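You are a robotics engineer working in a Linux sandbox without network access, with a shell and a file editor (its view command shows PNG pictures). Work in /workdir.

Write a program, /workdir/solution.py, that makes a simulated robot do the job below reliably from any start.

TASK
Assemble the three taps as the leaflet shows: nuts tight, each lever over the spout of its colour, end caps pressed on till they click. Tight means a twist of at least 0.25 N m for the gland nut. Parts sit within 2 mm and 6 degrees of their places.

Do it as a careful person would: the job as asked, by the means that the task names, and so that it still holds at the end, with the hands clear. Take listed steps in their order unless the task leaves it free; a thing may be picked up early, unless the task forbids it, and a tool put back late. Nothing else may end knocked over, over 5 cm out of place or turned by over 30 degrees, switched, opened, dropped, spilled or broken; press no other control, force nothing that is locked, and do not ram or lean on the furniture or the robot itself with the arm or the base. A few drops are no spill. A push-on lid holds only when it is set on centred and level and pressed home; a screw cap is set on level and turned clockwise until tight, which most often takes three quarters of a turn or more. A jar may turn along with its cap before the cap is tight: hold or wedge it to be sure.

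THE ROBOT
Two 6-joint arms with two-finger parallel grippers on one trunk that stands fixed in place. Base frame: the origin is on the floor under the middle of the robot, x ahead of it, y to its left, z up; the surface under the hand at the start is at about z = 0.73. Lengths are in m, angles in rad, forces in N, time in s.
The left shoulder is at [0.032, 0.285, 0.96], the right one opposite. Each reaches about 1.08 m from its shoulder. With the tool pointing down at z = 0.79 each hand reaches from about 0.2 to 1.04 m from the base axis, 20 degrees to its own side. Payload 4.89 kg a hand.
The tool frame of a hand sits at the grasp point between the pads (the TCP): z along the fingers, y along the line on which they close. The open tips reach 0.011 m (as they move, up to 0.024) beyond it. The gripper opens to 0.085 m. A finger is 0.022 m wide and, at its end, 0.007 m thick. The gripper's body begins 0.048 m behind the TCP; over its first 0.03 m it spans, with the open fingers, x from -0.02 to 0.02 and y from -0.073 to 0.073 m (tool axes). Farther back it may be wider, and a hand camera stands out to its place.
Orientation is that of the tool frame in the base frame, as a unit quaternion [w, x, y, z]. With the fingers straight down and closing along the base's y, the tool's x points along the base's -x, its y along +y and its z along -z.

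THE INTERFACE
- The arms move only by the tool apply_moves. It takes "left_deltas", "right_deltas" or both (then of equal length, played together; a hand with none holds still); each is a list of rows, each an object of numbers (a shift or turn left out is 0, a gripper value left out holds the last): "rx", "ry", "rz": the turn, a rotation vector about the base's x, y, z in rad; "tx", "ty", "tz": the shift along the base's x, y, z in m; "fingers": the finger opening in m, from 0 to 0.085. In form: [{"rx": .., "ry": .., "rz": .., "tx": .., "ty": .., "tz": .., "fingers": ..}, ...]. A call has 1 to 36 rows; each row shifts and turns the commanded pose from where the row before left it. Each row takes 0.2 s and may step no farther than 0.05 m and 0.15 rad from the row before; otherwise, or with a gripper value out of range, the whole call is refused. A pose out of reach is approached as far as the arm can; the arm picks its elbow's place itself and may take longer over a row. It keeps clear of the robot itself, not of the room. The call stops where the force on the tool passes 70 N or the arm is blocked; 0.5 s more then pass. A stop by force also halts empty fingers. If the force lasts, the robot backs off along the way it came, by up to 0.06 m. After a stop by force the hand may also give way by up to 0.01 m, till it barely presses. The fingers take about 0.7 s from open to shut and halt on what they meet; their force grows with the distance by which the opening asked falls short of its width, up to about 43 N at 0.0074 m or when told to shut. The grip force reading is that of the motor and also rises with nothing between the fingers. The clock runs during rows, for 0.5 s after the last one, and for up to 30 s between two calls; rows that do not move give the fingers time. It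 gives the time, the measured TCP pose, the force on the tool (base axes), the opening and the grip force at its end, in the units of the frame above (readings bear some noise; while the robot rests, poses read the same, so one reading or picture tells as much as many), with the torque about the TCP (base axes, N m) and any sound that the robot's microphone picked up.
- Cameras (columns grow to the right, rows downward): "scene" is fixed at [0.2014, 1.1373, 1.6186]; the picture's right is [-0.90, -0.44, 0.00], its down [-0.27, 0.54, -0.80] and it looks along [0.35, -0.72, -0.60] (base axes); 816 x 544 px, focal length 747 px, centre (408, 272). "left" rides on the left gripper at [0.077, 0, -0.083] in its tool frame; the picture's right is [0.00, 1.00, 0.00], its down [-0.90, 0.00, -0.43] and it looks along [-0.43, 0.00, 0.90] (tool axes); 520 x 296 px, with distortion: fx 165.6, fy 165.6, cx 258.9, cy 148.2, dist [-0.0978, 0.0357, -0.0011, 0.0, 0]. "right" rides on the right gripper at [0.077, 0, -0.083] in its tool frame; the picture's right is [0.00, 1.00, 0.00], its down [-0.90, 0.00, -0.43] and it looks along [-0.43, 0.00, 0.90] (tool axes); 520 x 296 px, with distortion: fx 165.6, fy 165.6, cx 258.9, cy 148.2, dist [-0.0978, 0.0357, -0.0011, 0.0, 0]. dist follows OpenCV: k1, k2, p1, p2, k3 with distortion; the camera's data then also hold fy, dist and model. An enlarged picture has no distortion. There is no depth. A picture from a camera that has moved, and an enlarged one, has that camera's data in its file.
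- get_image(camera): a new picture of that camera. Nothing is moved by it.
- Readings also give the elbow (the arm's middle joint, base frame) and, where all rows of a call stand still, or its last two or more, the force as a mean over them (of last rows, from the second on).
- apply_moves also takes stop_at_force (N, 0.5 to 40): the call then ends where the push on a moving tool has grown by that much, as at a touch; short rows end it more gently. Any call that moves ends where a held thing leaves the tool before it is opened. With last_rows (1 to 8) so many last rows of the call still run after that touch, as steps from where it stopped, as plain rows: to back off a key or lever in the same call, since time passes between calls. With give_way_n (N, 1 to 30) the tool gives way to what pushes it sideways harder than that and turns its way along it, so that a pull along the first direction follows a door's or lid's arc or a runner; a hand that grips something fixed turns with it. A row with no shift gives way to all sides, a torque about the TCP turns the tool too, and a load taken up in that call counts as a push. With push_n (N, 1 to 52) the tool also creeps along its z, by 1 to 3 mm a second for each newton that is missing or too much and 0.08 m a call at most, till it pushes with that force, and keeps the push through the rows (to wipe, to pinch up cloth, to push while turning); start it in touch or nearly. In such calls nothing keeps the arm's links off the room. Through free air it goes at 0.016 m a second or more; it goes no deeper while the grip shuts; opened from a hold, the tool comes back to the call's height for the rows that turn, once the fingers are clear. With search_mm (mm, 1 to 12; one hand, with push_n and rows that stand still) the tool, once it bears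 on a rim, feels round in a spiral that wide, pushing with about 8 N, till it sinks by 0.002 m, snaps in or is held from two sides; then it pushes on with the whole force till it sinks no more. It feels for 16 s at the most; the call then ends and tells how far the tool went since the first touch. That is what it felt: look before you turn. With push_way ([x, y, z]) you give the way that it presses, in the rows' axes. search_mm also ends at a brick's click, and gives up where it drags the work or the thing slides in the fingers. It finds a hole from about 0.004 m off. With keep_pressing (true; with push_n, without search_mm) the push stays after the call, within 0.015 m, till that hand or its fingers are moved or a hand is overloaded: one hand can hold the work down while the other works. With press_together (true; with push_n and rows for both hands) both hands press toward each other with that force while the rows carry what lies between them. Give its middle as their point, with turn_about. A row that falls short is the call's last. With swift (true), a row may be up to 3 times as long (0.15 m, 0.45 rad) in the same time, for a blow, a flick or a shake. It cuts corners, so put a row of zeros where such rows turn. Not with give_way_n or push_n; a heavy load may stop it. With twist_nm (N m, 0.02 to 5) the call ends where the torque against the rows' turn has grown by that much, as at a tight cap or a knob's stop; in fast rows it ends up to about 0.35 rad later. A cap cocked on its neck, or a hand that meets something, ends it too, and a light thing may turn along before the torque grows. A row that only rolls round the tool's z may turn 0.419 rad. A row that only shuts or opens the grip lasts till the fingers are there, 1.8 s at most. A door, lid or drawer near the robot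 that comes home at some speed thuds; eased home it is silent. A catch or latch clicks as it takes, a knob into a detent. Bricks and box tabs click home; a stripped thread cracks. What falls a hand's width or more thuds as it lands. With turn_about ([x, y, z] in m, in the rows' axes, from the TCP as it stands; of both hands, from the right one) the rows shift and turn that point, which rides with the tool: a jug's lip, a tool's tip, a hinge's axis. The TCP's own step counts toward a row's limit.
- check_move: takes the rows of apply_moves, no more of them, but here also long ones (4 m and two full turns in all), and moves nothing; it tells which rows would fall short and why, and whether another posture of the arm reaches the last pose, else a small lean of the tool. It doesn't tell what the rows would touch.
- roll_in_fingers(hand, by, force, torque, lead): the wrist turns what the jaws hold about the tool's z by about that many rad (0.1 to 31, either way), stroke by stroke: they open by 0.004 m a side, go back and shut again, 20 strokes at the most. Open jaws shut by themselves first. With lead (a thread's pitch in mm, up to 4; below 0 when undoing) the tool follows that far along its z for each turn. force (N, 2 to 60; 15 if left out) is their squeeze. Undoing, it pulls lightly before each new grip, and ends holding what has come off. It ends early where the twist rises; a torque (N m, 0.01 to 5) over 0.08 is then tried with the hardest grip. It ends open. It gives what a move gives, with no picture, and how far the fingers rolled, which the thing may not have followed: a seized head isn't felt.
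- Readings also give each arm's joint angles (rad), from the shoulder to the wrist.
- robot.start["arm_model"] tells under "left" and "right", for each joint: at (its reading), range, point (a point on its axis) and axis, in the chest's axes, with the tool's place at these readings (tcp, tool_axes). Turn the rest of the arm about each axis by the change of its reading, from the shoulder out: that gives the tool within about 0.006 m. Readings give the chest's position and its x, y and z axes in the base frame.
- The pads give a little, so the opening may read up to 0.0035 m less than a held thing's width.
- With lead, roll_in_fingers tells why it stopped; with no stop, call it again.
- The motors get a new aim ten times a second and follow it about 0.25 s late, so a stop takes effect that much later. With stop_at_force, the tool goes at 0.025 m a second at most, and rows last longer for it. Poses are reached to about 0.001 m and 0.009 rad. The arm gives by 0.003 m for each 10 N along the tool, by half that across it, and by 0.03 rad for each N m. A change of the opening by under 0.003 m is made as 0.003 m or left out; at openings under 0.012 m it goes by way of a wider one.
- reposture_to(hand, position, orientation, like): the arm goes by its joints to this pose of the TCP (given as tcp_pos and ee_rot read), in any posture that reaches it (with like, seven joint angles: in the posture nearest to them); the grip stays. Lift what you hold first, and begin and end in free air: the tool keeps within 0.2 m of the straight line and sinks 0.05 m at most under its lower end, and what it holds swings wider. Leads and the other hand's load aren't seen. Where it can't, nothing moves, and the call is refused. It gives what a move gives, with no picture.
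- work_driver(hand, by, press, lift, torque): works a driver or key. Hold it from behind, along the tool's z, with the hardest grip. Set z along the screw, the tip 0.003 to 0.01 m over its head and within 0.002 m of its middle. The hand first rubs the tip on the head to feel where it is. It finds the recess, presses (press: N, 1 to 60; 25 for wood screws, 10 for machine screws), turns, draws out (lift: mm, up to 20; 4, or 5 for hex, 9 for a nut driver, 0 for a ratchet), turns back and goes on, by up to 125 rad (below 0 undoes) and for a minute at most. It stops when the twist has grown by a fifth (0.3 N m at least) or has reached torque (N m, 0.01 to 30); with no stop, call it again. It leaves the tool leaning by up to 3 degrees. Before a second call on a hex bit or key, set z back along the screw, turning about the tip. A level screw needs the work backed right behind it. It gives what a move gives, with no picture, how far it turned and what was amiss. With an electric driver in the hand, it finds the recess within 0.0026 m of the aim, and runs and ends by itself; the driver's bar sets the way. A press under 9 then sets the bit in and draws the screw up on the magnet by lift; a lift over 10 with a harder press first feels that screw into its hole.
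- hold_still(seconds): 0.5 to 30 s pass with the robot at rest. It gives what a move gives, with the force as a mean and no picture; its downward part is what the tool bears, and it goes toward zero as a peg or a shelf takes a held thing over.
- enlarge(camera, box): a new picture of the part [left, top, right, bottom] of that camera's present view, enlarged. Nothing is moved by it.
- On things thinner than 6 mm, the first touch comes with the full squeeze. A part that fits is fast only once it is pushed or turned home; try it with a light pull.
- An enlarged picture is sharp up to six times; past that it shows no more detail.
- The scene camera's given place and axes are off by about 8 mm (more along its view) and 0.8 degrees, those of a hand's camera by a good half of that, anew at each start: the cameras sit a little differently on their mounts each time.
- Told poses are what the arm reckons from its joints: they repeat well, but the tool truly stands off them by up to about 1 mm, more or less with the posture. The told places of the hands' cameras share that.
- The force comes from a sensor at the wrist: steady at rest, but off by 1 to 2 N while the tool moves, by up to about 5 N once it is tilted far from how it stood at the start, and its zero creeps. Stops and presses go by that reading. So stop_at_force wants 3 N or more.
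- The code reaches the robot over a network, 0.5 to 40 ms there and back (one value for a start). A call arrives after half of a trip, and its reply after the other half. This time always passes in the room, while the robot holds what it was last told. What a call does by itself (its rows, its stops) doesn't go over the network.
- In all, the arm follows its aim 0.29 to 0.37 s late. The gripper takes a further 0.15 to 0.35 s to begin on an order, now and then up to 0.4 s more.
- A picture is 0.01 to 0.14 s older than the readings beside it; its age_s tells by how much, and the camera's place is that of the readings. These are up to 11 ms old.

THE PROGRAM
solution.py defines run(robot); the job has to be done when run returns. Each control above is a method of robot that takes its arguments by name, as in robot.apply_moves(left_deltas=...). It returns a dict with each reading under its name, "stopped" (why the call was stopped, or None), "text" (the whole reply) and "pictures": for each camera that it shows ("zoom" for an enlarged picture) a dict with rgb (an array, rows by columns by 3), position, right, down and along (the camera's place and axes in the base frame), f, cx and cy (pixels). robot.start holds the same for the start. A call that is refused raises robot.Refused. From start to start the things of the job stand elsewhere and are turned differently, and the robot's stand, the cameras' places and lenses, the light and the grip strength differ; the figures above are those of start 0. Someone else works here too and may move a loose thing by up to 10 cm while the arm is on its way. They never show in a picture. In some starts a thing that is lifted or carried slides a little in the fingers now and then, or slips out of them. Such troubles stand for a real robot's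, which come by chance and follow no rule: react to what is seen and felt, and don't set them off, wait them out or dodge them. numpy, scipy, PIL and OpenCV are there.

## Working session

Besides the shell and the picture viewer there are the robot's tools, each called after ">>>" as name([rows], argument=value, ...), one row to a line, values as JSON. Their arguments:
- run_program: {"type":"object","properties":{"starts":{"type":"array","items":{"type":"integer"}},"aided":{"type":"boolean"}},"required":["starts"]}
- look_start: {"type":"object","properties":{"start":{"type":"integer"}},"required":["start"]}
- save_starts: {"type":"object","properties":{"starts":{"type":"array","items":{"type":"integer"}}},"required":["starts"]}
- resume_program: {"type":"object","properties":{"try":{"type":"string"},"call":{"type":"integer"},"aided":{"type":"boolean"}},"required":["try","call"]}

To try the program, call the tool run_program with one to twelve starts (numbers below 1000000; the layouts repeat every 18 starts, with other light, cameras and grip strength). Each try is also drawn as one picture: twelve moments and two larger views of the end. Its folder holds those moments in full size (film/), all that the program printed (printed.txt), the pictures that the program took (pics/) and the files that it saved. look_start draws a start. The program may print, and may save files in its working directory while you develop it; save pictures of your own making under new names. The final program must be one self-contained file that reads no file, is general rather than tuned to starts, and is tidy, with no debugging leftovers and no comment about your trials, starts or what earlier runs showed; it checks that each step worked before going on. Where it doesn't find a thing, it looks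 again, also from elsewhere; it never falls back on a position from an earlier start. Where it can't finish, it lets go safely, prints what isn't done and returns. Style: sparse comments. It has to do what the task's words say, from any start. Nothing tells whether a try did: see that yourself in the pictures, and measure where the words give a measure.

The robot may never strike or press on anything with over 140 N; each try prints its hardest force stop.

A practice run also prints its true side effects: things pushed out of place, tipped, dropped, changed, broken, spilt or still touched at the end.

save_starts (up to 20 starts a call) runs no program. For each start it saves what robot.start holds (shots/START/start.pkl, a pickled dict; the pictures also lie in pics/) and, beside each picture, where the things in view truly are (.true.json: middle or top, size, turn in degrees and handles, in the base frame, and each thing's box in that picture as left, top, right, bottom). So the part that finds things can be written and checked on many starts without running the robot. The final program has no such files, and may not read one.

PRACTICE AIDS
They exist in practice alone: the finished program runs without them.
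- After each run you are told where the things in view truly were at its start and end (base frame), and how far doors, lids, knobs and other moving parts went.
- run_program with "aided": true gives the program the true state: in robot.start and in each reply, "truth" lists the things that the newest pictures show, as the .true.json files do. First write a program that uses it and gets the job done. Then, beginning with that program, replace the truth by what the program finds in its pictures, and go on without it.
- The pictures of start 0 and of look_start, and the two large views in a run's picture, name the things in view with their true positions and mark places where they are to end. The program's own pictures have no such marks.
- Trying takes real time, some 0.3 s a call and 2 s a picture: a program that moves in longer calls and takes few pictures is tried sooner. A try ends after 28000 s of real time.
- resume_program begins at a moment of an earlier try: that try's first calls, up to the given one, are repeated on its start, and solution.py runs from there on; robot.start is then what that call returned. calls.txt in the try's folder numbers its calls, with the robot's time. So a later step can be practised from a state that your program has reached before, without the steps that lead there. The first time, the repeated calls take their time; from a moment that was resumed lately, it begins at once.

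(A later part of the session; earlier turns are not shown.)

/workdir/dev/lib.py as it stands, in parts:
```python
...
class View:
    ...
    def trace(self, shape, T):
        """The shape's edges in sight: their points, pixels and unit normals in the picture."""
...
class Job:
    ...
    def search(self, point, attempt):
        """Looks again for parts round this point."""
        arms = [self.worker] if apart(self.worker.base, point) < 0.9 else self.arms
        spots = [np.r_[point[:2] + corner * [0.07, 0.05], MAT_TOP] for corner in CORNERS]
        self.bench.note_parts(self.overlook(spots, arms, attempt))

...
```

```bash
cd /workdir && for d in runs/033_*; do echo "$d: $(cat $d/printed.txt | tr '\n' ' ' | cut -c1-100) $(grep FINISH $d/trace.txt | cut -c1-26) $(grep -c TROUBLE $d/trace.txt)"; done; grep -h "TROUBLE\|DRAG" runs/033_*/trace.txt | sed 's/^ *[0-9]* //; s/, array.*//; s/row [0-9]*/row N/' | cut -c1-100 | sort | uniq -c; grep "MOUNT\|seated\|by'" runs/033_start284/trace.txt | cut -c1-200 | grep -A3 "MOUNT \(cartridge\|lever\|gland nut\) 0" | cut -c1-170;  awk '/MOUNT lever 0/,/MOUNT lever 1/' runs/033_start284/trace.txt | cut -c1-150
```

```text
runs/033_start270:    1396 FINISH [6, 6, 6] re 0
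runs/033_start271:    1472 FINISH [6, 6, 6] re 3
runs/033_start272:    1383 FINISH [6, 6, 6] re 1
runs/033_start273:    1436 FINISH [6, 6, 6] re 1
runs/033_start276:    1638 FINISH [6, 6, 6] re 0
runs/033_start279:    1367 FINISH [6, 6, 6] re 2
runs/033_start280:    1342 FINISH [6, 6, 6] re 0
runs/033_start283:    1386 FINISH [6, 6, 6] re 1
runs/033_start284:    1465 FINISH [6, 6, 6] re 1
runs/033_start285:    1301 FINISH [6, 6, 6] re 0
runs/033_start286:    1601 FINISH [6, 6, 6] re 1
runs/033_start287:    1570 FINISH [6, 6, 6] re 5
      1 TROUBLE Missing('no blue lever is to be seen') 
      1 TROUBLE Missing('the gland nut is not where it was'
      1 TROUBLE Missing('the sealing ring is caught'
      2 TROUBLE Trouble('the collar is not in the hand as it was') 
      1 TROUBLE Trouble('the gland nut is not in the hand as it was') 
      8 TROUBLE Trouble('the left arm was stopped: stopped in row N (left hand): the held thing left the too
      1 TROUBLE Trouble('the sealing ring is not in the hand as it was') 
   155 MOUNT cartridge 0  real 608 cpu 95
   236   seated 1 off [-0.2 -0.2  1.8] rot [ 0.4 -0.3 -0.8] s1.03 through -0.18
   236 MOUNT cartridge 1  real 659 cpu 97
   275   seated 1 off [-0.1 -0.2  1.2] rot [ 0.3  0.  -2. ] s1.13 through -0.02
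--
   430 MOUNT gland nut 0  real 833 cpu 107
   532     {'by': 25, 'force': 25, 'torque': 0.4, 'lead': 2} tcp [792.3 291.1 844. ] F [-0.4  0.4  0.7] o 64.0 g 0 ['fingers rolled: 18.326', 'strokes: 7']
   582     {'by': 25, 'force': 25, 'torque': 0.4, 'lead': 2} tcp [791.5 290.7 843.9] F [0.2 0.3 0.4] o 62.4 g 0 ['fingers rolled: 6.301', 'strokes: 5', 'stopped: the twis
   595     {'by': 25, 'force': 25, 'torque': 0.4, 'lead': 2} tcp [791.4 290.6 844. ] F [0.  0.3 0.1] o 62.0 g 0 ['fingers rolled: 0.0', 'strokes: 2', 'stopped: the twist 
--
  1190 MOUNT lever 0  real 1605 cpu 155
  1226   seated 1 off [ 0.3 -0.1  1.7] rot [ 1.6  0.7 -4.3] s1.02 through 0.06
  1226 MOUNT lever 1  real 1644 cpu 157
  1312   seated 1 off [0.1 0.4 0.5] rot [ 1.2  0.3 -4.2] s0.95 through 0.05
  1190 MOUNT lever 0  real 1605 cpu 155
  1195   measured lever [757.3 -98.2 743.7] tilt0 yaw-89 s1.04 w-0.08 sh2.02 [0.75, 0.87] moved 1.4 
  1195   pick left facing 1 pitch 0 open 40 cost 0.06
  1200     {'stop_at_force': 5} tcp [776.6 -97.6 762.2] F [-0.3 -0.4  0.9] o 40.0 g 0 
  1201     {'fingers': 0.0} tcp [776.7 -97.6 762.4] F [-0.3  0.1  1.3] o 27.2 g 22 
  1202     {'stop_at_force': 12} z 748.2 F [-0.6  0.3  0. ] o 27.2 g 22 
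  1204   held [ 0.4  1.5 25.9] d [0.3 1.5 0.4] tilt 0.1 score 0.78
  1207   low [780.1 -18.3 803.8] short 310
  1212   tap True off [ 0.1 -0.2 -0.1] rot [ 0.  -0.  -0.2] score 0.79
  1212   held [ 0.3  1.5 26.2] d [-0.1 -0.   0.3] tilt 0.1 score 0.76
  1218     {'stop_at_force': 5.0} foot [ 0.4  0.1 36.2] F [1.4 0.  1.4] o 27.2 g 22 ['stopped in row 8 (left hand): touch']
  1219     {'push_n': 8} foot [ 0.7  0.3 29.9] F [3.4 1.6 2.6] o 27.2 g 22 
  1221     {'push_n': 8} foot [ 0.6  0.1 24.4] F [2.1 1.3 3.4] o 27.2 g 21 
  1223     {'push_n': 8} foot [ 0.6  0.  24.4] F [0.7 1.3 8.1] o 27.2 g 22 
  1224     {'fingers': 0.04} foot [ 0.6  0.1 24.4] F [ 0.5 -0.4  0.6] o 40.0 g 0 
  1226   seated 1 off [ 0.3 -0.1  1.7] rot [ 1.6  0.7 -4.3] s1.02 through 0.06
  1226 MOUNT lever 1  real 1644 cpu 157
```

```bash
cd /workdir && python3 - <<'EOF'
import re,glob,numpy as np
np.set_printoptions(precision=1,suppress=True,linewidth=150)
R={'cartridge':[[],[],[]],'lever':[[],[],[]]}
for f in sorted(glob.glob('runs/03[23]*/trace.txt')):
    row={}
    for l in open(f):
        m=re.search(r'MOUNT (.*?) (\d)',l)
        if m: k,i=m[1],int(m[2])
        m=re.search(r'seated \d off \[.*?\] rot \[(.*?)\]',l)
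        if m and k in R: row[k,i]=float(m[1].split()[2])
    for (k,i),v in row.items(): R[k][i].append(v)
for k in R:
    for i in range(3): print(k,i,np.array(R[k][i]))
EOF
```

```text
cartridge 0 [ 0.7 -0.6 -0.4 -2.3 -0.4 -0.5  1.4  0.6  1.  -0.3 -1.7  0.1 -0.3 -1.3  1.2 -1.1  0.7 -1.2 -0.5 -1.6 -0.8 -2.3  0.2 -1.5]
cartridge 1 [ 0.7  0.4  0.2  1.2  0.3 -0.9  0.  -1.2 -1.6 -0.5 -0.7  0.1  1.2  2.3 -1.5  0.7  0.8  0.5  1.  -1.4 -2.   1.   1.2 -1.3]
cartridge 2 [ 0.9 -0.5 -2.3  1.   0.2  0.9  0.5 -1.5  0.8 -0.2 -1.3  1.3 -0.2  0.  -1.5  0.7 -0.4 -1.6 -0.3  0.3  0.9 -1.1 -2.7  1.1]
lever 0 [ 0.4 -1.8 -2.2 -0.7 -1.4 -4.2 -1.9 -0.8 -0.5 -1.5 -0.9 -0.6 -1.2 -2.8 -1.6 -3.   0.1 -2.7 -3.  -3.6 -4.3 -1.6 -3.8 -3.6]
lever 1 [-0.8 -0.6 -1.6 -0.3 -0.4 -2.2 -1.6 -0.4 -0.8 -1.8 -0.7 -1.4 -1.9  1.1 -1.2 -0.6 -0.9 -1.7  1.3 -3.1 -4.2 -2.4 -1.2  0.9]
lever 2 [-0.9  0.2 -2.2 -0.  -1.4  0.4 -3.2 -2.  -0.1 -1.6 -0.9  0.4 -1.  -2.  -1.4  0.6 -1.8  0.  -2.5 -1.3 -1.6 -0.9 -3.6  0.5]
```

```bash
cd /workdir && ls && wc -l src/*.py && cat src/60_job.py
```

```text
__pycache__
dev
pics
runs
shots
solution.py
src
start0
  105 src/10_geometry.py
  227 src/20_vision.py
  125 src/30_shapes.py
  387 src/35_parts.py
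  242 src/40_arm.py
  339 src/50_bench.py
  636 src/60_job.py
 2061 total


# ---------------------------------------------------------------- the job

TWISTS = (0.4, 0.4, 0.4, 0.4, 0.34, 0.34, 0.3, 0.3)  # the later ones are for pads that slip on the nut
RING_SQUEEZE = 0.025
ATTEMPTS = 14
CORNERS = np.array([(-1, -1), (1, -1), (1, 1), (-1, 1)])
CALIBRATION_POSES = (  # facing, lean, ahead, aside, height
    (0, 0, 0.05, 0, 0.10), (1.3, 0, 0.02, 0, 0.09), (2.6, 0, 0.04, 0, 0.09), (0.6, 0, 0, 0.09, 0.12),
    (0, 0, 0.03, 0, 0.22), (-0.6, 0, 0, -0.09, 0.12), (-1.3, 0, 0.02, 0, 0.09), (-2.6, 0, 0.04, 0, 0.09),
    (0, -0.4, 0, 0, 0.12), (0, 0.5, -0.04, 0, 0.12))

Errand = namedtuple("Errand", "arm grasp release tilt")


class Job:
    """The worker is the arm nearer to the bar; the helper passes it what lies beyond its reach."""

    def __init__(self, robot):
        readings = dict(robot.start)
        self.troubles = (Trouble, robot.Refused, ValueError)
        self.bench = Bench(rough_mat(robot.start["pictures"]["scene"]))
        self.arms = [Arm(robot, readings, side, self.bench.mat) for side in ("left", "right")]
        self.worker, self.helper = self.arms
        self.surveys = 0

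    # ------------------------------------------------------------ getting about

    def park(self, arm):
        """Draws the hand back along its lane, and then aside, close to the robot."""
        if not arm.parked:
            self.travel(arm, arm.gate, alone=False)
            arm.go(arm.rest)
            arm.parked = True

    def travel(self, arm, goal, opening=None, alone=True):
        """Takes the hand to the goal, over whatever stands between."""
        if alone:
            self.park(self.arms[arm is self.arms[0]])
        if arm.parked:
            arm.go(arm.gate)
            arm.parked = False
        room, start = Room(self.bench), arm.tool
        boxes = arm.bulk(max(arm.opening, opening or 0))
        best = None
        for rise in (None, 0, 0.02, 0.04, 0.07, 0.1, 0.14, 0.18):
            route = [goal]
            if rise is not None:
                level = max(start[2, 3], goal[2, 3]) + rise
                route = [arm.within_reach(shifted(T, (level - T[2, 3]) * UP)) for T in (start, goal)] + route
            elif apart(start[:3, 3], goal[:3, 3]) > 0.12 and min(start[2, 3], goal[2, 3]) < RIM_TOP + 0.06:
                continue
            margin = min(room.clearance(T, boxes) for T in arm.course(route, 0.015)[len(route) // 2])
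            if best is None or margin > best[0] + MM:
                best = margin, route
            if margin > 0.018:
                break
        arm.follow(best[1], opening)

    def carry_low(self, arm, goal):
        """Brings the held part as near to the goal as it gets close over the bench, whence it would not fall far."""
        room, boxes = Room(self.bench), arm.bulk(arm.opening)
        start = arm.within_reach(shifted(arm.tool, max(0, 0.04 - room.under(arm.tool, boxes)) * UP))
        end = shifted(goal, (start - goal)[2, 3] * UP)
        length = apart(start[:3, 3], end[:3, 3])
        for short in np.arange(0.06, length - 0.04, 0.025):
            route = [start, shifted(end, (start - end)[:3, 3] * short / length)]
            if arm.reaches(*route) and all(room.clearance(T, boxes) > 0.017 for T in arm.course(route, 0.015)[1]):
                arm.follow(route)
                break

    def free(self, arm, tool, gap=0.012):
        return Room(self.bench).clearance(tool, arm.bulk(arm.opening)) > gap and arm.reaches(tool)

    def look(self, arm, point, radius):
        view = arm.look(point, radius)
        if self.bench.taps:
            view.hiders.append((BAR, self.bench.bar))
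        return view

    # ------------------------------------------------------------ looking round

    def overlook(self, points, arms, attempt=0):
        """Pictures from well above these points, each by the nearest of the arms; each attempt faces another way."""
        views = []
        for arm in arms[::-1]:
            for point in points:
                if arm is not min(arms, key=lambda other: apart(other.base, point)):
                    continue
                facing = 0.4 * arm.outward(point) + (0, 0.7, -0.7)[attempt % 3]
                ideal = pose([*point[:2] + 0.04 * along(facing)[:2], TABLE + 0.25], downward(facing))
                shifts = [[0, aside, 0] - back * along(arm.outward(point))
                          for back in np.arange(0, 0.3, 0.02) for aside in (0, 0.05, -0.05, 0.1, -0.1)]
                nearby = (shifted(ideal, shift) for shift in sorted(shifts, key=np.linalg.norm))
                tool = next((T for T in nearby if self.free(arm, T, 0.05)), None)
                if tool is not None:
                    self.travel(arm, tool, None if arm.load else 0.085)
                    views.append(self.look(arm, point, 0.125))
        return views

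    def tiles(self, margin):
        mat = self.bench.mat
        across, lengthwise = mat.half + [-0.02, 0.02] + margin
        columns = np.linspace(-lengthwise, lengthwise, 2 + int(2 * lengthwise / 0.25))
        rows = np.linspace(-across, across + 0.02, 2 + int(2 * across / 0.2))
        return carry(mat.T, [(x, y, 0) for k, y in enumerate(columns) for x in rows[::(-1) ** k]])

    def calibrate(self, arm, marks):
        """Corrects the camera's mount by marks, (shape, pose) each, seen from all round; gives their places."""
        fit = MountFit(marks, arm.mount)
        middle = fit.places.mean(0)
        for facing, lean, ahead, aside, height in CALIBRATION_POSES:
            facing += arm.outward(middle)
            place = middle + spin(facing) @ [ahead, aside, height]
            place[2] = max(place[2], TABLE + 0.13)
            tool = arm.within_reach(pose(place, downward(facing, lean)))
            if self.free(arm, tool, 0.025):
                self.travel(arm, tool)
                fit.add([(index, arm.look(place, 0.04)) for index, place in enumerate(fit.places)
                         if arm.sees(arm.tool, place, 0.02)])
        if not fit.holds():
            raise Missing(f"the {arm.side} camera could not be checked")
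        arm.mount[:], arm.calibrated = fit.mount, True
        return fit.places

    def survey(self):
        """Finds the bar, the mat, the leaflet and the parts; later surveys look wider."""
        bench, attempt = self.bench, self.surveys
        self.surveys += 1
        views = self.overlook(self.tiles(min(0.06 * attempt, 0.12)), self.arms, attempt)
        if not self.worker.calibrated:
            if not bench.find_bar(views):
                raise Missing("the bar is not to be seen")
            self.worker, self.helper = sorted(
                self.arms, key=lambda arm: max(apart(arm.base, tap[:3, 3]) for tap in bench.taps))
            bench.set_taps(self.calibrate(self.worker, [(HOUSING, tap) for tap in bench.taps]))
        if not bench.colours:
            bench.read_colours(self.overlook([tap[:3, 3] for tap in bench.taps], [self.worker], attempt))
        if not self.helper.calibrated:
            bench.survey_floor(views)
            bench.note_parts([view for view in views if view.mount is self.helper.mount])
            marks = [part for part in bench.parts if not part.kind.keyed and part.score > 0.75 and part.tilt < 3 * DEG
                     and abs(bench.mat.beyond(part.middle)) > 0.025]
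            for part in sorted(marks, key=lambda part: abs(apart(self.helper.base, part.middle) - 0.6))[:3]:
                with contextlib.suppress(Missing):
                    self.calibrate(self.helper, [(part.kind.shape, bench.mat.rests(part.kind, part.T)[0])])
                    break
        for view in views:
            view.remount(view.mount)
        bench.survey_floor(views)
        bench.note_parts(views)

    def search(self, point, attempt):
        """Looks again for parts round this point."""
        arms = [self.worker] if apart(self.worker.base, point) < 0.9 else self.arms
        spots = [np.r_[point[:2] + corner * [0.07, 0.05], MAT_TOP] for corner in CORNERS]
        self.bench.note_parts(self.overlook(spots, arms, attempt))

    def two_views(self, arm, point, radius, last, opening=None):
        """Close pictures of the point from one side, and then from the pose `last`."""
        asides = (shifted(last, spin(facing_of(last)) @ [ahead, aside, up]) for up in (0.01, 0.04, 0.08)
                  for ahead, aside in ((0.06, 0), (0.03, 0.06), (0.03, -0.06), (0, 0.07), (0, -0.07)))
        asides = (T for T in asides if arm.sees(T, point, 0.01) and not self.bench.hides(point, arm.eye(T)))
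        views = []
        for tool in [*itertools.islice((T for T in asides if self.free(arm, T, 0.02)), 1), last]:
            self.travel(arm, tool, opening)
            views.append(self.look(arm, point, radius))
        return views

    def inspect(self, arm, part, grasp):
        """Measures the part, ending over it."""
        views = self.two_views(arm, part.middle, part.kind.size + 0.018, above(grasp, part), grasp.opening)
        seen = measure(part, views, self.bench)
        self.bench.parts.remove(part)
        if seen is None:
            self.bench.doubted.append(part)
            raise Missing(f"the {part.kind.name} is not where it was", part.middle)
        self.bench.parts.append(seen)
        return seen

    def sight_tap(self, index, tool):
        """Measures the tap's place from near this pose of the tool, past what the hand holds."""
        arm, bench = self.worker, self.bench
        stack, tap = STACKS[bench.stages[index]], bench.taps[index]
        top = tap[:3, 3] + 0.015 * UP * (bench.stages[index] > 0)

        def in_sight(T):
            points, _ = stack.edges(tap, arm.eye(T))
            return arm.sees(T, top, 0.015) * np.mean(unhidden(points, arm.eye(T), arm.hiders(T)))

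        poses = [arm.within_reach(shifted(tool, spin(facing_of(tool)) @ [ahead, aside, up])) for up in (0.04, 0.07)
                 for ahead, aside in ((0, 0), (0.035, 0), (0.065, 0), (0.02, 0.05), (0.02, -0.05))]
        clear = [T for T in poses if self.free(arm, T)]
        self.travel(arm, max(clear, key=lambda T: min(in_sight(T), 0.85), default=poses[0]))
        T, score = locate(stack, [tap], [self.look(arm, top, 0.04)], 0.012, [0.02, 0.02, 0.0003, 0.001, 0.001, 0.03])
        if score < 0.33:
            return False
        moved = (T - tap)[:3, 3] * [1, 1, 0]
        bench.taps[index] = shifted(tap, moved)
        return np.linalg.norm(moved) < 0.004

    def find_bar_again(self):
        bench = self.bench
        for spread in (0.08, 0.15):
            near = carry(bench.bar, [(*corner * spread, MAT_TOP - RIM_TOP) for corner in CORNERS])
            if bench.find_bar(self.overlook(near, [self.worker])):
                return
        raise Trouble("the bar is not where it was")

    def on_tap(self, index, views):
        """The tap's next part, if the views show it there and no longer show what it covers."""
        tap, stage = self.bench.taps[index], self.bench.stages[index]
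        kind, stack = KINDS[stage], STACKS[stage]
        below, _ = locate(stack, [tap], views, 0.003, [0.002, 0.002, 0.001, 0.001, 0.001, 0.05])
        for view in views:
            view.hiders.append((stack, tap))
        play = [0.001, 0.001, 0.004, 0.03, 0.03, 0.1]
        guesses = [tap @ pose(height * UP) for height in np.arange(kind.seat, entry(kind), 0.004)]
        low, high = (Part(kind, locate(kind.shape, some, views, 0.005, play)[0], views)
                     for some in (guesses[:1], guesses[1:]))
        part = high if high.score > low.score + 0.05 else low
        for view in views:
            view.hiders.pop()
        there = part.score > 0.6 and apart(part.T[:3, 3], tap[:3, 3]) < 0.005
        return part if there and showing_through(stack, below, views, (kind.shape, part.T)) < 0.38 else None

    def examine_tap(self, index):
        arm, tap = self.worker, self.bench.taps[index]
        kind = KINDS[self.bench.stages[index]]
        top = carry(tap, (kind.seat + kind.height) * UP)
        tool = arm.within_reach(pose(tap[:3, 3] + 0.105 * UP, downward(arm.outward(top))))
        return self.on_tap(index, self.two_views(arm, top, kind.size + 0.025, tool, 0.07))

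    # ------------------------------------------------------------ taking and setting down

    def pick(self, arm, part, grasp, rise=0.012):
        kind, hover = part.kind, above(grasp, part)
        self.travel(arm, hover, grasp.opening)
        self.bench.failed_grasps.append(grasp.tool)
        if abs(arm.opening - grasp.opening) > 0.003:
            arm.grip(grasp.opening)
        if arm.go(grasp.tool, stride=0.004, stop_at_force=5):
            arm.go(arm.tool @ pose(-MM * UP))
        if pad_cover(kind, part.T, arm.tool) > 2 * MM:
            arm.grip(RING_SQUEEZE if kind is RINGS else 0)
            arm.load = Load(kind, centred(kind, inverse(arm.tool) @ part.T))
        self.bench.parts = [other for other in self.bench.parts if other is not part]
        if not arm.holds():
            self.let_go(arm, grasp.opening, hover)
            raise Missing(f"the {kind.name} was missed", part.middle)
        if arm.go(shifted(arm.tool, rise * UP), stride=0.005, stop_at_force=12) and arm.holds():
            self.let_go(arm, grasp.opening, hover)
            raise Missing(f"the {kind.name} is caught", part.middle)
        if arm.holds() and hover[2, 3] > arm.tool[2, 3]:
            arm.go(arm.within_reach(shifted(hover, 0.005 * UP)), stride=0.015)
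        self.check_load(arm)
        self.bench.failed_grasps.clear()

    def let_go(self, arm, opening, then):
        arm.grip(opening)
        arm.load = None
        arm.go(arm.within_reach(then), stride=0.02)

    def check_load(self, arm):
        """Measures how the part sits between the fingers."""
        kind, held = arm.load
        if arm.holds():
            view = arm.look(carry(arm.tool @ held, kind.middle), kind.size + 0.014)
            view.hiders = view.hiders[:1]
            T, score = measure_held(kind, held, arm.opening, view)
            if score > 0.45 * kind.usual:
                arm.load = Load(kind, T)
                return
        raise Trouble(f"the {kind.name} is not in the hand as it was")

    def placing(self, arm, load, spots, tilt):
        """Where the arm can set the part down so that the worker can go on with it."""
        spots = [spot for spot in spots if apart(arm.base, spot) < 0.9]
        spots = spots[:10:2] + spots[10::2 + len(spots) // 10]
        return next((tool for spot in spots for tool in placings(arm, load, spot, self.bench, self.worker, tilt)), None)

    def set_down(self, arm, tool):
        kind, before = arm.load
        self.travel(arm, shifted(tool, 0.03 * UP))
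        self.check_load(arm)
        arm.go(shifted(tool @ before @ inverse(arm.load.T), 0.008 * UP), stride=0.01)
< truncated lines 305-345 >
...           if direct:
                return Errand(self.worker, min(direct, key=lambda option: option[0])[1], None, UPRIGHT)
        choices = [(arm, grasp) for arm in (self.worker, self.helper) if apart(arm.base, part.middle) < 1.12
                   for grasp in itertools.islice(grasps(arm, part, self.bench), 30)]
        choices.sort(key=lambda choice: choice[1].cost)
        spots = free_spots(self.bench, self.worker, part.kind, part.middle, part)
        for tilt, (arm, grasp) in itertools.product(TILTS, choices):
            if tilt < part.tilt + 45 * DEG and abs(tilt - abs(grasp.pitch)) < 56 * DEG:
                tool = self.placing(arm, load(grasp), spots, tilt)
                if tool is not None:
                    return Errand(arm, grasp, tool, tilt)
        if part.score > 0.78 and self.bench.mat.floor(part.middle) == PLATE_TOP:
            for arm in (self.worker, self.helper):
                for touch, end in drags(arm, part, spots, self.bench):
                    return Errand(arm, touch, end, None)
        return None

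    def drag(self, part, errand):
        """Draws the part over the smooth plate, under the shut fingertips."""
        arm, start = errand.arm, errand.grasp.tool
        self.travel(arm, above(errand.grasp, part), 0)
        if not arm.go(shifted(start, 0.005 * UP), stride=0.004, stop_at_force=5):
            arm.touch(-0.015 * UP, 4)
        shift = (errand.release - start)[:3, 3]
        arm.rows([row(shift / 36)] * 36, push_n=6, push_way=[0, 0, -1])
        T = shifted(part.T, (arm.tool - start)[:3, 3] * [1, 1, 0])
        arm.go(arm.within_reach(arm.tool @ pose(-0.04 * UP)), stride=0.02)
        part.T = self.bench.mat.rests(part.kind, T)[0]
        return part

    def relocate(self, part, errand):
        """Brings the part into a better place or way of lying."""
        if not errand.grasp.opening:
            return self.drag(part, errand)
        self.pick(errand.arm, part, errand.grasp)
        spots = free_spots(self.bench, self.worker, part.kind, part.middle)
        release = self.placing(errand.arm, errand.arm.load, spots, errand.tilt)
        return self.set_down(errand.arm, errand.release if release is None else release)

    def fetch(self, index):
        """Gets the tap's next part into the worker's hand."""
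        bench = self.bench
        kind = KINDS[bench.stages[index]]
        colour = bench.colours[index] if kind is LEVERS else None
        parts = bench.loose(kind, colour)
        if not parts:
            raise Missing(f"no {colour or 'further'} {kind.name} is to be seen")
        parts.sort(key=lambda part: part.tilt + apart(self.worker.base, part.middle) + 5 * max(0, 0.8 - part.score))
        parts += bench.loose(kind, colour, 2)[len(parts):]
        part, errand = next(((part, errand) for part in parts if (errand := self.plan(part, index))), (parts[0], None))
        witnesses = set()
        for _ in range(10):
            if errand is None:
                break
            part = self.inspect(errand.arm, part, errand.grasp)
            witnesses.add(errand.arm)
            if colour not in (None, part.colour):
                raise Trouble("that lever has another colour")
            errand = self.plan(part, index)
            if errand is None or errand.arm not in witnesses:
                continue
            if errand.release is None:
                return self.pick(errand.arm, part, errand.grasp)
            part = self.relocate(part, errand)
            witnesses.clear()
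            errand = self.plan(part, index)
        part.score -= 0.1
        bench.doubted.append(part)
        raise Missing(f"the {kind.name} cannot be taken where it lies", part.middle)

    def take_off(self, index, part):
        """Lifts a part that has stuck on its way down off the tap."""
        arm, kind, axes = self.worker, part.kind, part.T[:3, :3]
        closings = [side * axes[:, 0] for side in SIGNS]
        if not kind.keyed:
            closings.append(along(arm.outward(part.middle) + math.pi / 2))
        tools = [grasp_pose(part, frame(closing, -axes[:, 2]), 0, 0, self.bench.mat) for closing in closings]
        tool = min(tools, key=arm.askew)
        rise = self.bench.taps[index][2, 3] + entry(kind) + 0.01 - part.T[2, 3]
        self.pick(arm, part, Grasp(tool, kind.width + 0.013, 0, 0), rise)

    # ------------------------------------------------------------ moving the bar

    def slide_bar(self, shift):
        """Slides the bar over the mat by one of its empty housings."""
        arm, bench = self.worker, self.bench
        tools = [bench.taps[index] @ pose((tip_reach(0.038) - 0.032) * UP, downward(side * math.pi / 2))
                 for index in (1, 0, 2) for side in SIGNS if bench.stages[index] == 0]
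        tool = next((T for T in tools if arm.reaches(T, shifted(T, shift), shifted(T, 0.06 * UP))), None)
        if tool is None:
            return
        self.travel(arm, shifted(tool, 0.06 * UP), 0.058)
        if not arm.go(tool, stride=0.004, stop_at_force=6) and abs(arm.grip(0) - 0.038) < 0.005:
            start = arm.tool[:3, 3]
            arm.go(shifted(arm.tool, shift), stride=0.003, stop_at_force=40)
            bench.set_taps([tap[:3, 3] + (arm.tool[:3, 3] - start) * [1, 1, 0] for tap in bench.taps])
        self.let_go(arm, 0.058, shifted(arm.tool, 0.07 * UP))
        bench.set_taps(self.calibrate(arm, [(STACKS[stage], tap) for stage, tap in zip(bench.stages, bench.taps)]))

    def draw_bar_near(self):
        """Draws the bar toward the worker, if that cannot get straight over each tap."""
        arm, bench = self.worker, self.bench

        def served(shift, spare):
            places = [tap[:3, 3] + shift + 0.078 * UP for tap in bench.taps]
            return all(arm.reaches(pose(place + spare * along(arm.outward(place)), downward(arm.outward(place))))
                       for place in places)

        def clear(shift):
            points = np.vstack([carry(part.T, kind.shape.points) for kind in KINDS for part in bench.loose(kind)])
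            points = carry(inverse(shifted(bench.bar, shift)), points)[:, :2]
            return not ((points > PLATE[:2, 0] - 0.006) & (points < PLATE[:2, 1] + 0.006)).all(1).any()

        if not served(np.zeros(3), 0.004):
            far = max((tap[:3, 3] for tap in bench.taps), key=lambda place: apart(arm.base, place))
            shifts = (-length * along(arm.outward(far) + angle) for length in np.arange(0.02, 0.16, 0.005)
                      for angle in (0, 0.3, -0.3, 0.6, -0.6))
            shift = next((shift for shift in shifts if served(shift, 0.02) and clear(shift)), None)
            if shift is not None:
                self.slide_bar(shift)

    # ------------------------------------------------------------ fitting

    def foot(self, index):
        """The height of the held part's foot over the tap's rim."""
        return (self.worker.tool @ self.worker.load.T)[2, 3] - self.bench.taps[index][2, 3]

    def fitting(self, index):
        tool = next(fittings(self.worker, self.worker.load, self.bench.taps[index]), None)
        if tool is None:
            raise Trouble("the tap is out of reach")
        return tool

    def sink(self, index):
        """Presses the held part down lightly, feeling round if it sticks; tells whether it has arrived."""
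        arm, kind = self.worker, self.worker.load.kind
        arm.touch((kind.seat - entry(kind) - 0.008) * UP)
        for options in ({}, {"search_mm": 3}):
            for _ in range(5):
                if not arm.holds():
                    return False
                before = self.foot(index)
                arm.push(8, **options)
                options = {}
                if self.foot(index) > before - 0.0015:
                    break
            if self.foot(index) < home(kind):
                return arm.holds()
        return False

    def lower(self, index):
        """Lowers the held part onto the tap until it is home."""
        arm = self.worker
        kind = arm.load.kind
        self.carry_low(arm, self.fitting(index))
        for _ in range(4):
            if not self.sight_tap(index, self.fitting(index)):
                self.find_bar_again()
                if not (self.sight_tap(index, self.fitting(index)) or self.sight_tap(index, self.fitting(index))):
                    raise Trouble("the tap is not to be seen")
            self.check_load(arm)
            if between(arm.load.T[:3, 2], -UP) > 12 * DEG or pad_cover(kind, arm.load.T, np.eye(4)) < 2 * MM:
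                raise Trouble(f"the {kind.name} has slid in the fingers")
            tool = self.fitting(index)
            self.travel(arm, arm.within_reach(shifted(tool, 0.02 * UP)))
            arm.settle(tool, arm.load.T[:3, 3])
            if self.sink(index):
                return
            if arm.holds():
                arm.go(shifted(arm.tool, (entry(kind) + 0.01 - self.foot(index)) * UP), stride=0.005, stop_at_force=15)
            self.check_load(arm)
        raise Trouble(f"the {kind.name} does not go home")

    def tighten(self, index, nut):
        arm = self.worker
        tool = pose([*self.bench.taps[index][:2, 3], nut[2, 3] + 0.0245], downward(facing_of(arm.tool)))
        if not arm.load:
            self.travel(arm, arm.within_reach(shifted(tool, 0.07 * UP)), NUTS.width + 0.016)
            arm.go(shifted(tool, 0.04 * UP))
            if arm.go(tool, stride=0.004, stop_at_force=5):
                raise Trouble("the fingers do not get round the gland nut")
        elif np.hypot(*arm.load.T[:2, 3]) > 0.0025 or between(arm.tool[:3, 2], -UP) > 2 * DEG:
            arm.grip(NUTS.width + 0.016)
            arm.settle(tool, [0, 0, 0.02])
        arm.load = None
        stops = 0
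        for twist in TWISTS:
            reply = arm.call("roll_in_fingers", hand=arm.side, by=25, force=25, torque=twist, lead=2)
            stops += "twist" in (reply["stopped"] or "")
            if stops == 2:
                break
        return stops > 0

    def press_cap(self, index):
        """Presses till the cap clicks, first as it is held and then with the fingertips."""
        def clicked():
            return any("snap" in sound or "click" in sound for sound in arm.sounds)

        arm = self.worker
        top = self.bench.taps[index][:3, 3] + (CAPS.seat + CAPS.height) * UP
        if arm.load:
            arm.push(26)
            self.let_go(arm, CAPS.width + 0.013, shifted(arm.tool, 0.03 * UP))
        for force in (26, 36):
            if not clicked():
                tool = pose(top + (tip_reach(0) + 0.012) * UP, downward(facing_of(arm.tool)))
                self.travel(arm, arm.within_reach(shifted(tool, 0.02 * UP)))
                arm.grip(0)
                arm.settle(tool, tip_reach(0) * UP)
                arm.touch(-0.018 * UP)
                arm.push(force)
                arm.go(arm.within_reach(shifted(arm.tool, 0.03 * UP)))
        return clicked()

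    def mount(self, index, part):
        """Puts the next part on the tap; `part` is given where that already sits there."""
        arm, bench = self.worker, self.bench
        tap, kind = bench.taps[index], KINDS[bench.stages[index]]
        if part is None or part.T[2, 3] - tap[2, 3] > home(kind):
            if part is None:
                self.draw_bar_near()
                self.fetch(index)
            else:
                self.take_off(index, part)
            arm.sounds.clear()
            self.lower(index)
        tap, T = bench.taps[index], arm.tool @ arm.load.T if arm.load else part.T
        fast = self.tighten(index, T) if kind is NUTS else self.press_cap(index) if kind is CAPS else True
        clear = shifted(arm.tool, (tap[2, 3] + 0.095 - arm.tool[2, 3]) * UP)
        self.let_go(arm, max(arm.opening, kind.width + 0.013), clear)

        def seated(part):
            return part is not None and abs(part.T[2, 3] - tap[2, 3] - kind.seat) < 0.003

        view = self.look(arm, carry(tap, (kind.seat + 0.7 * kind.height) * UP), kind.size + 0.015)
        if not (fast and (seated(self.on_tap(index, [view])) or seated(self.examine_tap(index)))):
            raise Trouble(f"the {kind.name} is not seated")
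        bench.stages[index] += 1

    # ------------------------------------------------------------ the whole job

    def recover(self, trouble, index, attempt):
        """Empties the hands and looks again for what went astray; gives the part if it is on the tap."""
        bench, missing = self.bench, isinstance(trouble, Missing)
        tap, places = bench.taps[index][:3, 3], list(trouble.args[1:]) if missing else []
        if missing:
            at_tap = any(apart(place, tap) < 0.02 for place in places)
        else:
            at_tap = apart(self.worker.tool[:3, 3], tap) < 0.1
        places += [self.unload(arm) for arm in self.arms if arm.load]
        thorough = attempt % 4 == 3 or missing and not places
        part = self.examine_tap(index) if at_tap or thorough else None
        if part is None:
            if at_tap or thorough:
                bench.fallen.add(KINDS[bench.stages[index]])
            if thorough:
                del bench.doubted[:-1]
                self.survey()
            elif places or at_tap:
                self.search((places or [tap])[-1], attempt)
        return part

    def step(self, index):
        """Fits the tap's next part, in several attempts if need be."""
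        trouble = None
        for attempt in range(ATTEMPTS):
            try:
                return self.mount(index, self.recover(trouble, index, attempt - 1) if trouble else None)
            except self.troubles as error:
                trouble = error
        print(f"Tap {index + 1}: {trouble.args[0]}.")
        self.empty_hands()

    def empty_hands(self):
        for arm in self.arms:
            if arm.load:
                with contextlib.suppress(*self.troubles):
                    self.unload(arm)

    def assemble(self):
        bench = self.bench
        for _ in range(4):
            with contextlib.suppress(*self.troubles):
                self.survey()
                break
        if not bench.colours:
            print("The bar with the taps was not found.")
            return
        for stage, index in itertools.product(range(len(KINDS)), range(3)):
            if bench.stages[index] == stage:
                self.step(index)

    def finish(self):
        """Leaves the hands empty and clear, and tells what is not done."""
        self.empty_hands()
        for arm in self.arms:
            with contextlib.suppress(*self.troubles):
                self.park(arm)
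        for index, stage in enumerate(self.bench.stages):
            if stage < len(KINDS):
                print(f"Not done on tap {index + 1}: {', '.join(kind.name for kind in KINDS[stage:])}.")


def run(robot):
    job = Job(robot)
    try:
        job.assemble()
    finally:
        job.finish()
```

```bash
cd /workdir && cat src/40_arm.py
```

```text
# ---------------------------------------------------------------- one arm with its camera

class Arm:
    def __init__(self, robot, readings, side, mat):
        self.robot, self.readings, self.side = robot, readings, side
        model = robot.start["arm_model"][side]
        chest = pose(readings["chest position"], np.array(readings["chest axes"]).T)
        self.used = [i for i, axis in enumerate(model["axis"]) if any(axis)]
        self.zero = np.array(model["at"])[self.used]
        self.limits = np.array(model["range"])[self.used] + [0.08, -0.08]
        self.limits[2, 0] += 0.15
        self.hinges = carry(chest, model["point"])[self.used]
        self.hinge_axes = np.array(model["axis"])[self.used] @ chest[:3, :3].T
        self.zero_tool = chest @ pose(model["tcp"], Rotation.from_matrix(np.array(model["tool_axes"]).T).as_matrix())
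        self.base = self.hinges[0]
        # Furniture may stand beside the bench, so the wrist keeps to a lane a little wider than the mat.
        ends = mat.T[1, 3] + (mat.half[1] + 0.235) * np.array(SIGNS)
        self.lane = np.sort(np.r_[ends, self.forward(self.joints)[2][1]])[[0, 2]]
        self.rest = pose([self.base[0] + 0.26, self.base[1] * 1.35, TABLE + 0.34], downward(0))
        inward = (shifted(self.rest, [0, -share * self.base[1], 0]) for share in np.arange(0, 1.3, 0.05))
        self.gate = next(filter(self.reaches, inward), self.tool)
        self.parked = False
        self.lens = robot.start["pictures"][side]
        self.camera = inverse(self.tool) @ camera_pose(self.lens)
        self.mount = np.zeros(6)
        self.sounds = []
        self.load = None
        self.calibrated = False

    def reading(self, name):
        return np.array(self.readings[f"{self.side}_{name}"])

    @property
    def tool(self):
        w, x, y, z = self.reading("ee_rot")
        return pose(self.reading("tcp_pos"), Rotation.from_quat([x, y, z, w]).as_matrix())

    @property
    def opening(self):
        return float(self.reading("opening"))

    @property
    def joints(self):
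        return self.reading("joint angles")[self.used]

    def forward(self, joints):
        """The tool's pose at these joint angles, its Jacobian and the wrist's place."""
        T, hinges, axes = np.eye(4), [], []
        for hinge, axis, angle in zip(self.hinges, self.hinge_axes, joints - self.zero):
            hinges.append(carry(T, hinge))
            axes.append(T[:3, :3] @ axis)
            T = T @ turned(np.eye(4), turn(axis * angle), hinge)
        T = T @ self.zero_tool
        return T, np.c_[np.cross(axes, T[:3, 3] - np.array(hinges)), axes].T, hinges[3]

    def solve(self, goal):
        """The joint angles for this pose, or None where it is out of easy reach."""
        joints = self.zero.copy()
        joints[0] += self.hinge_axes[0, 2] * (heading(goal[:3, 3] - self.base)
                                              - heading(self.zero_tool[:3, 3] - self.base))
        joints[5] += turn_vector(inverse(self.forward(joints)[0]) @ goal)[2] * self.roll_sign
        for _ in range(25):
            T, jacobian, wrist = self.forward(joints)
            error = np.r_[goal[:3, 3] - T[:3, 3], turn_vector(goal[:3, :3] @ T[:3, :3].T)]
            if np.abs(error).max() < 1e-4:
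                joints[5] = wrapped(joints[5])
                inside = ((joints > self.limits[:, 0]) & (joints < self.limits[:, 1])).all()
                easy = 0.4 < joints[4] < 2.75 and self.lane[0] <= wrist[1] <= self.lane[1]
                return joints if inside and easy else None
            step = np.linalg.solve(jacobian.T @ jacobian + 1e-5 * np.eye(6), jacobian.T @ error)
            joints += step / max(1, np.abs(step).max() / 0.5)
            joints[2] = max(joints[2], 0.1)
        return None

    @property
    def roll_sign(self):
        return np.sign(self.hinge_axes[5] @ self.zero_tool[:3, 2])

    def reaches(self, *goals):
        return all(self.solve(goal) is not None for goal in goals)

    def within_reach(self, T):
        """The pose, drawn toward the arm's base until the arm gets there."""
        inward = along(heading(self.base - T[:3, 3]))
        nearer = (shifted(T, back * inward) for back in np.r_[0:0.04:0.004, 0.04:0.4:0.015])
        return next((T for T in nearer if self.reaches(T)), T)

    def outward(self, point):
        return heading(point - self.base)

    def askew(self, tool):
        """How far the hand is turned from facing away from the arm's base."""
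        return abs(wrapped(facing_of(tool) - self.outward(tool[:3, 3])))

    def call(self, control, **arguments):
        reply = getattr(self.robot, control)(**arguments)
        self.readings.update(reply)
        self.sounds += re.findall(r"^heard: (.*)", reply["text"], re.MULTILINE)
        return reply

    def rows(self, rows, **options):
        """Plays the rows; tells why they were stopped, if they were."""
        for first in range(0, len(rows), 36):
            stopped = self.call("apply_moves", **{f"{self.side}_deltas": rows[first:first + 36]}, **options)["stopped"]
            if stopped:
                return stopped
        return None

    def course(self, goals, stride):
        """For each goal, the poses on a straight line to it, turning the way that the wrist allows."""
        legs, T, joints = [], self.tool, self.joints
        for goal in goals:
            ahead = self.solve(goal)
            way = goal[:3, 3] - T[:3, 3]
            relative = T[:3, :3].T @ goal[:3, :3]
            swing = aligning(UP, relative[:, 2])
            roll = turn_vector(swing.T @ relative)[2]
            if ahead is not None:
                by_joint = (ahead[5] - joints[5]) * self.roll_sign
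                roll += 2 * math.pi * round((by_joint - roll) / (2 * math.pi))
                joints = ahead
            swing = turn_vector(swing)
            count = math.ceil(max(np.linalg.norm(way) / stride, math.hypot(roll, *swing) / 0.14, 1))
            legs.append([pose(T[:3, 3] + way * share, T[:3, :3] @ turn(swing * share) @ spin(roll * share))
                         for share in np.arange(count + 1) / count])
            T = goal
        return legs

    def go(self, *goals, stride=0.04, fingers=None, **options):
        """Moves through the goals, with a short halt at each."""
        legs = [[row(b[:3, 3] - a[:3, 3], turn_vector(b @ inverse(a))) for a, b in itertools.pairwise(leg)] + [row()]
                for leg in self.course(goals, stride)]
        if fingers is not None:
            legs[len(legs) // 2][0]["fingers"] = fingers
        return self.rows(sum(legs, []) + [row()] * (stride > 0.01), **options)

    def follow(self, route, fingers=None):
        """Moves through free air."""
        stride = 0.025 if self.load else 0.04
        stopped = self.go(*route, stride=stride, fingers=fingers)
        if not stopped and np.linalg.norm((self.tool - route[-1])[:3, 3]) > 0.003:
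            stopped = self.go(route[-1], stride=stride)
        if stopped:
            raise Trouble(f"the {self.side} arm was stopped: {stopped}")

    def touch(self, way, force=5.0):
        """Feels its way that far; tells whether something stopped it."""
        return bool(self.go(shifted(self.tool, way), stride=0.003, stop_at_force=force))

    def push(self, force, **options):
        self.rows([row()] * 5, push_n=force, push_way=[0, 0, -1], **options)

    def settle(self, goal, point):
        """Goes to the goal and trims what is left of the error at `point`, given in the tool's axes."""
        self.go(goal)
        for _ in range(3):
            error = carry(goal, point) - carry(self.tool, point)
            if np.linalg.norm(error[:2]) < 0.35 * MM:
                break
            self.rows([row(error + 2 * MM * UP), row(-2 * MM * UP)])

    def grip(self, opening):
        opening = float(min(opening, 0.085))
        for _ in range(3):
            if not self.rows([{"fingers": opening}]) and self.opening > opening - 0.002:
                break
        return self.opening

    def holds(self):
        return bool(self.load) and self.grips() and -0.005 < self.opening - self.load.width < 0.003

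    def grips(self):
        return self.opening > 0.003 and self.reading("gripper_force") > 1

    def box(self, tool, points):
        """The part of the camera's picture that holds these points, were the tool there."""
        x, y, z = carry(inverse(tool @ self.camera @ pose(self.mount[:3], turn(self.mount[3:]))), points).T
        x, y = x / np.maximum(z, 1e-3), y / np.maximum(z, 1e-3)
        k1, k2 = self.lens["dist"][:2]
        squared = np.minimum(x * x + y * y, 3)
        bend = self.lens["f"] * (1 + k1 * squared + k2 * squared ** 2)
        u, v = self.lens["cx"] + bend * x, self.lens["cy"] + bend * y
        return np.array([u.min(), v.min(), u.max(), v.max()])

    def sees(self, tool, point, radius):
        """Whether the point and its surroundings lie in the clear part of the picture, were the tool there."""
        camera = tool @ self.camera
        ray = point - camera[:3, 3]
        box = self.box(tool, point + radius * np.r_[camera[:3, :2].T, -camera[:3, :2].T])
        height, width = self.lens["rgb"].shape[:2]
        framed = box[0] > 0.15 * width and box[1] > 0 and box[2] < 0.85 * width and box[3] < 0.68 * height
        return framed and between(ray, -UP) < 55 * DEG

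    def look(self, point, radius):
        """An enlarged picture of what lies within `radius` of the point."""
        camera = self.tool @ self.camera
        box = self.box(self.tool, point + radius * np.r_[camera[:3, :2].T, -camera[:3, :2].T])
        size = np.array(self.lens["rgb"].shape[1::-1])
        half = np.minimum(size / 2, size * max((box[2:] - box[:2]) / size / 2))
        middle = np.clip((box[:2] + box[2:]) / 2, half, size - half)
        box = np.rint(np.r_[middle - half, middle + half]).astype(int).tolist()
        view = View(self.robot.enlarge(camera=self.side, box=box)["pictures"]["zoom"], self.mount, self.camera)
        view.hiders += self.hiders(view.tool)
        return view

    def hiders(self, tool):
        held = [(self.load.kind.shape, tool @ self.load.T)] if self.load else []
        return [(fingers(self.opening), tool)] + held

    def bulk(self, opening):
        """Boxes round the hand and what it holds."""
        if not self.load:
            return hand(opening)
        points = carry(self.load.T, self.load.kind.shape.points)
        return np.r_[hand(opening), [np.c_[points.min(0), points.max(0)]]]

    def eye(self, tool):
        return (tool @ self.camera)[:3, 3]


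def tip_reach(opening):
    """How far the fingertips reach beyond the TCP."""
    return np.interp(opening / MM, [0, 18, 30, 44, 60, 85], [24, 24.2, 23.5, 21.6, 18.6, 11]) * MM


def fingers(opening):
    inner, tip = opening / MM / 2 + 0.5, tip_reach(opening) / MM
    return Shape(blocks=[(-12, 12, y, y + 14, tip - 70, tip + 0.5) for y in (-inner - 14, inner)])


def hand(opening):
    """Boxes, in the tool's axes, that hold the fingers, the gripper, its camera and the wrist."""
    half = opening / MM / 2
    tiers = [(11, half + 8, 24), (12, half + 15, 6), (14, half + 24, -12), (20, 73, -35), (48, 48, -75), (68, 68, -170)]
    boxes = [(-x, x, -y, y, -320, z) for x, y, z in tiers] + [(0, 100, -25, 25, -135, -62)]
    return np.reshape(boxes, (-1, 3, 2)) * MM


def row(shift=(0, 0, 0), rotation=(0, 0, 0)):
    return dict(zip(("tx", "ty", "tz", "rx", "ry", "rz"), map(float, (*shift, *rotation))))
```

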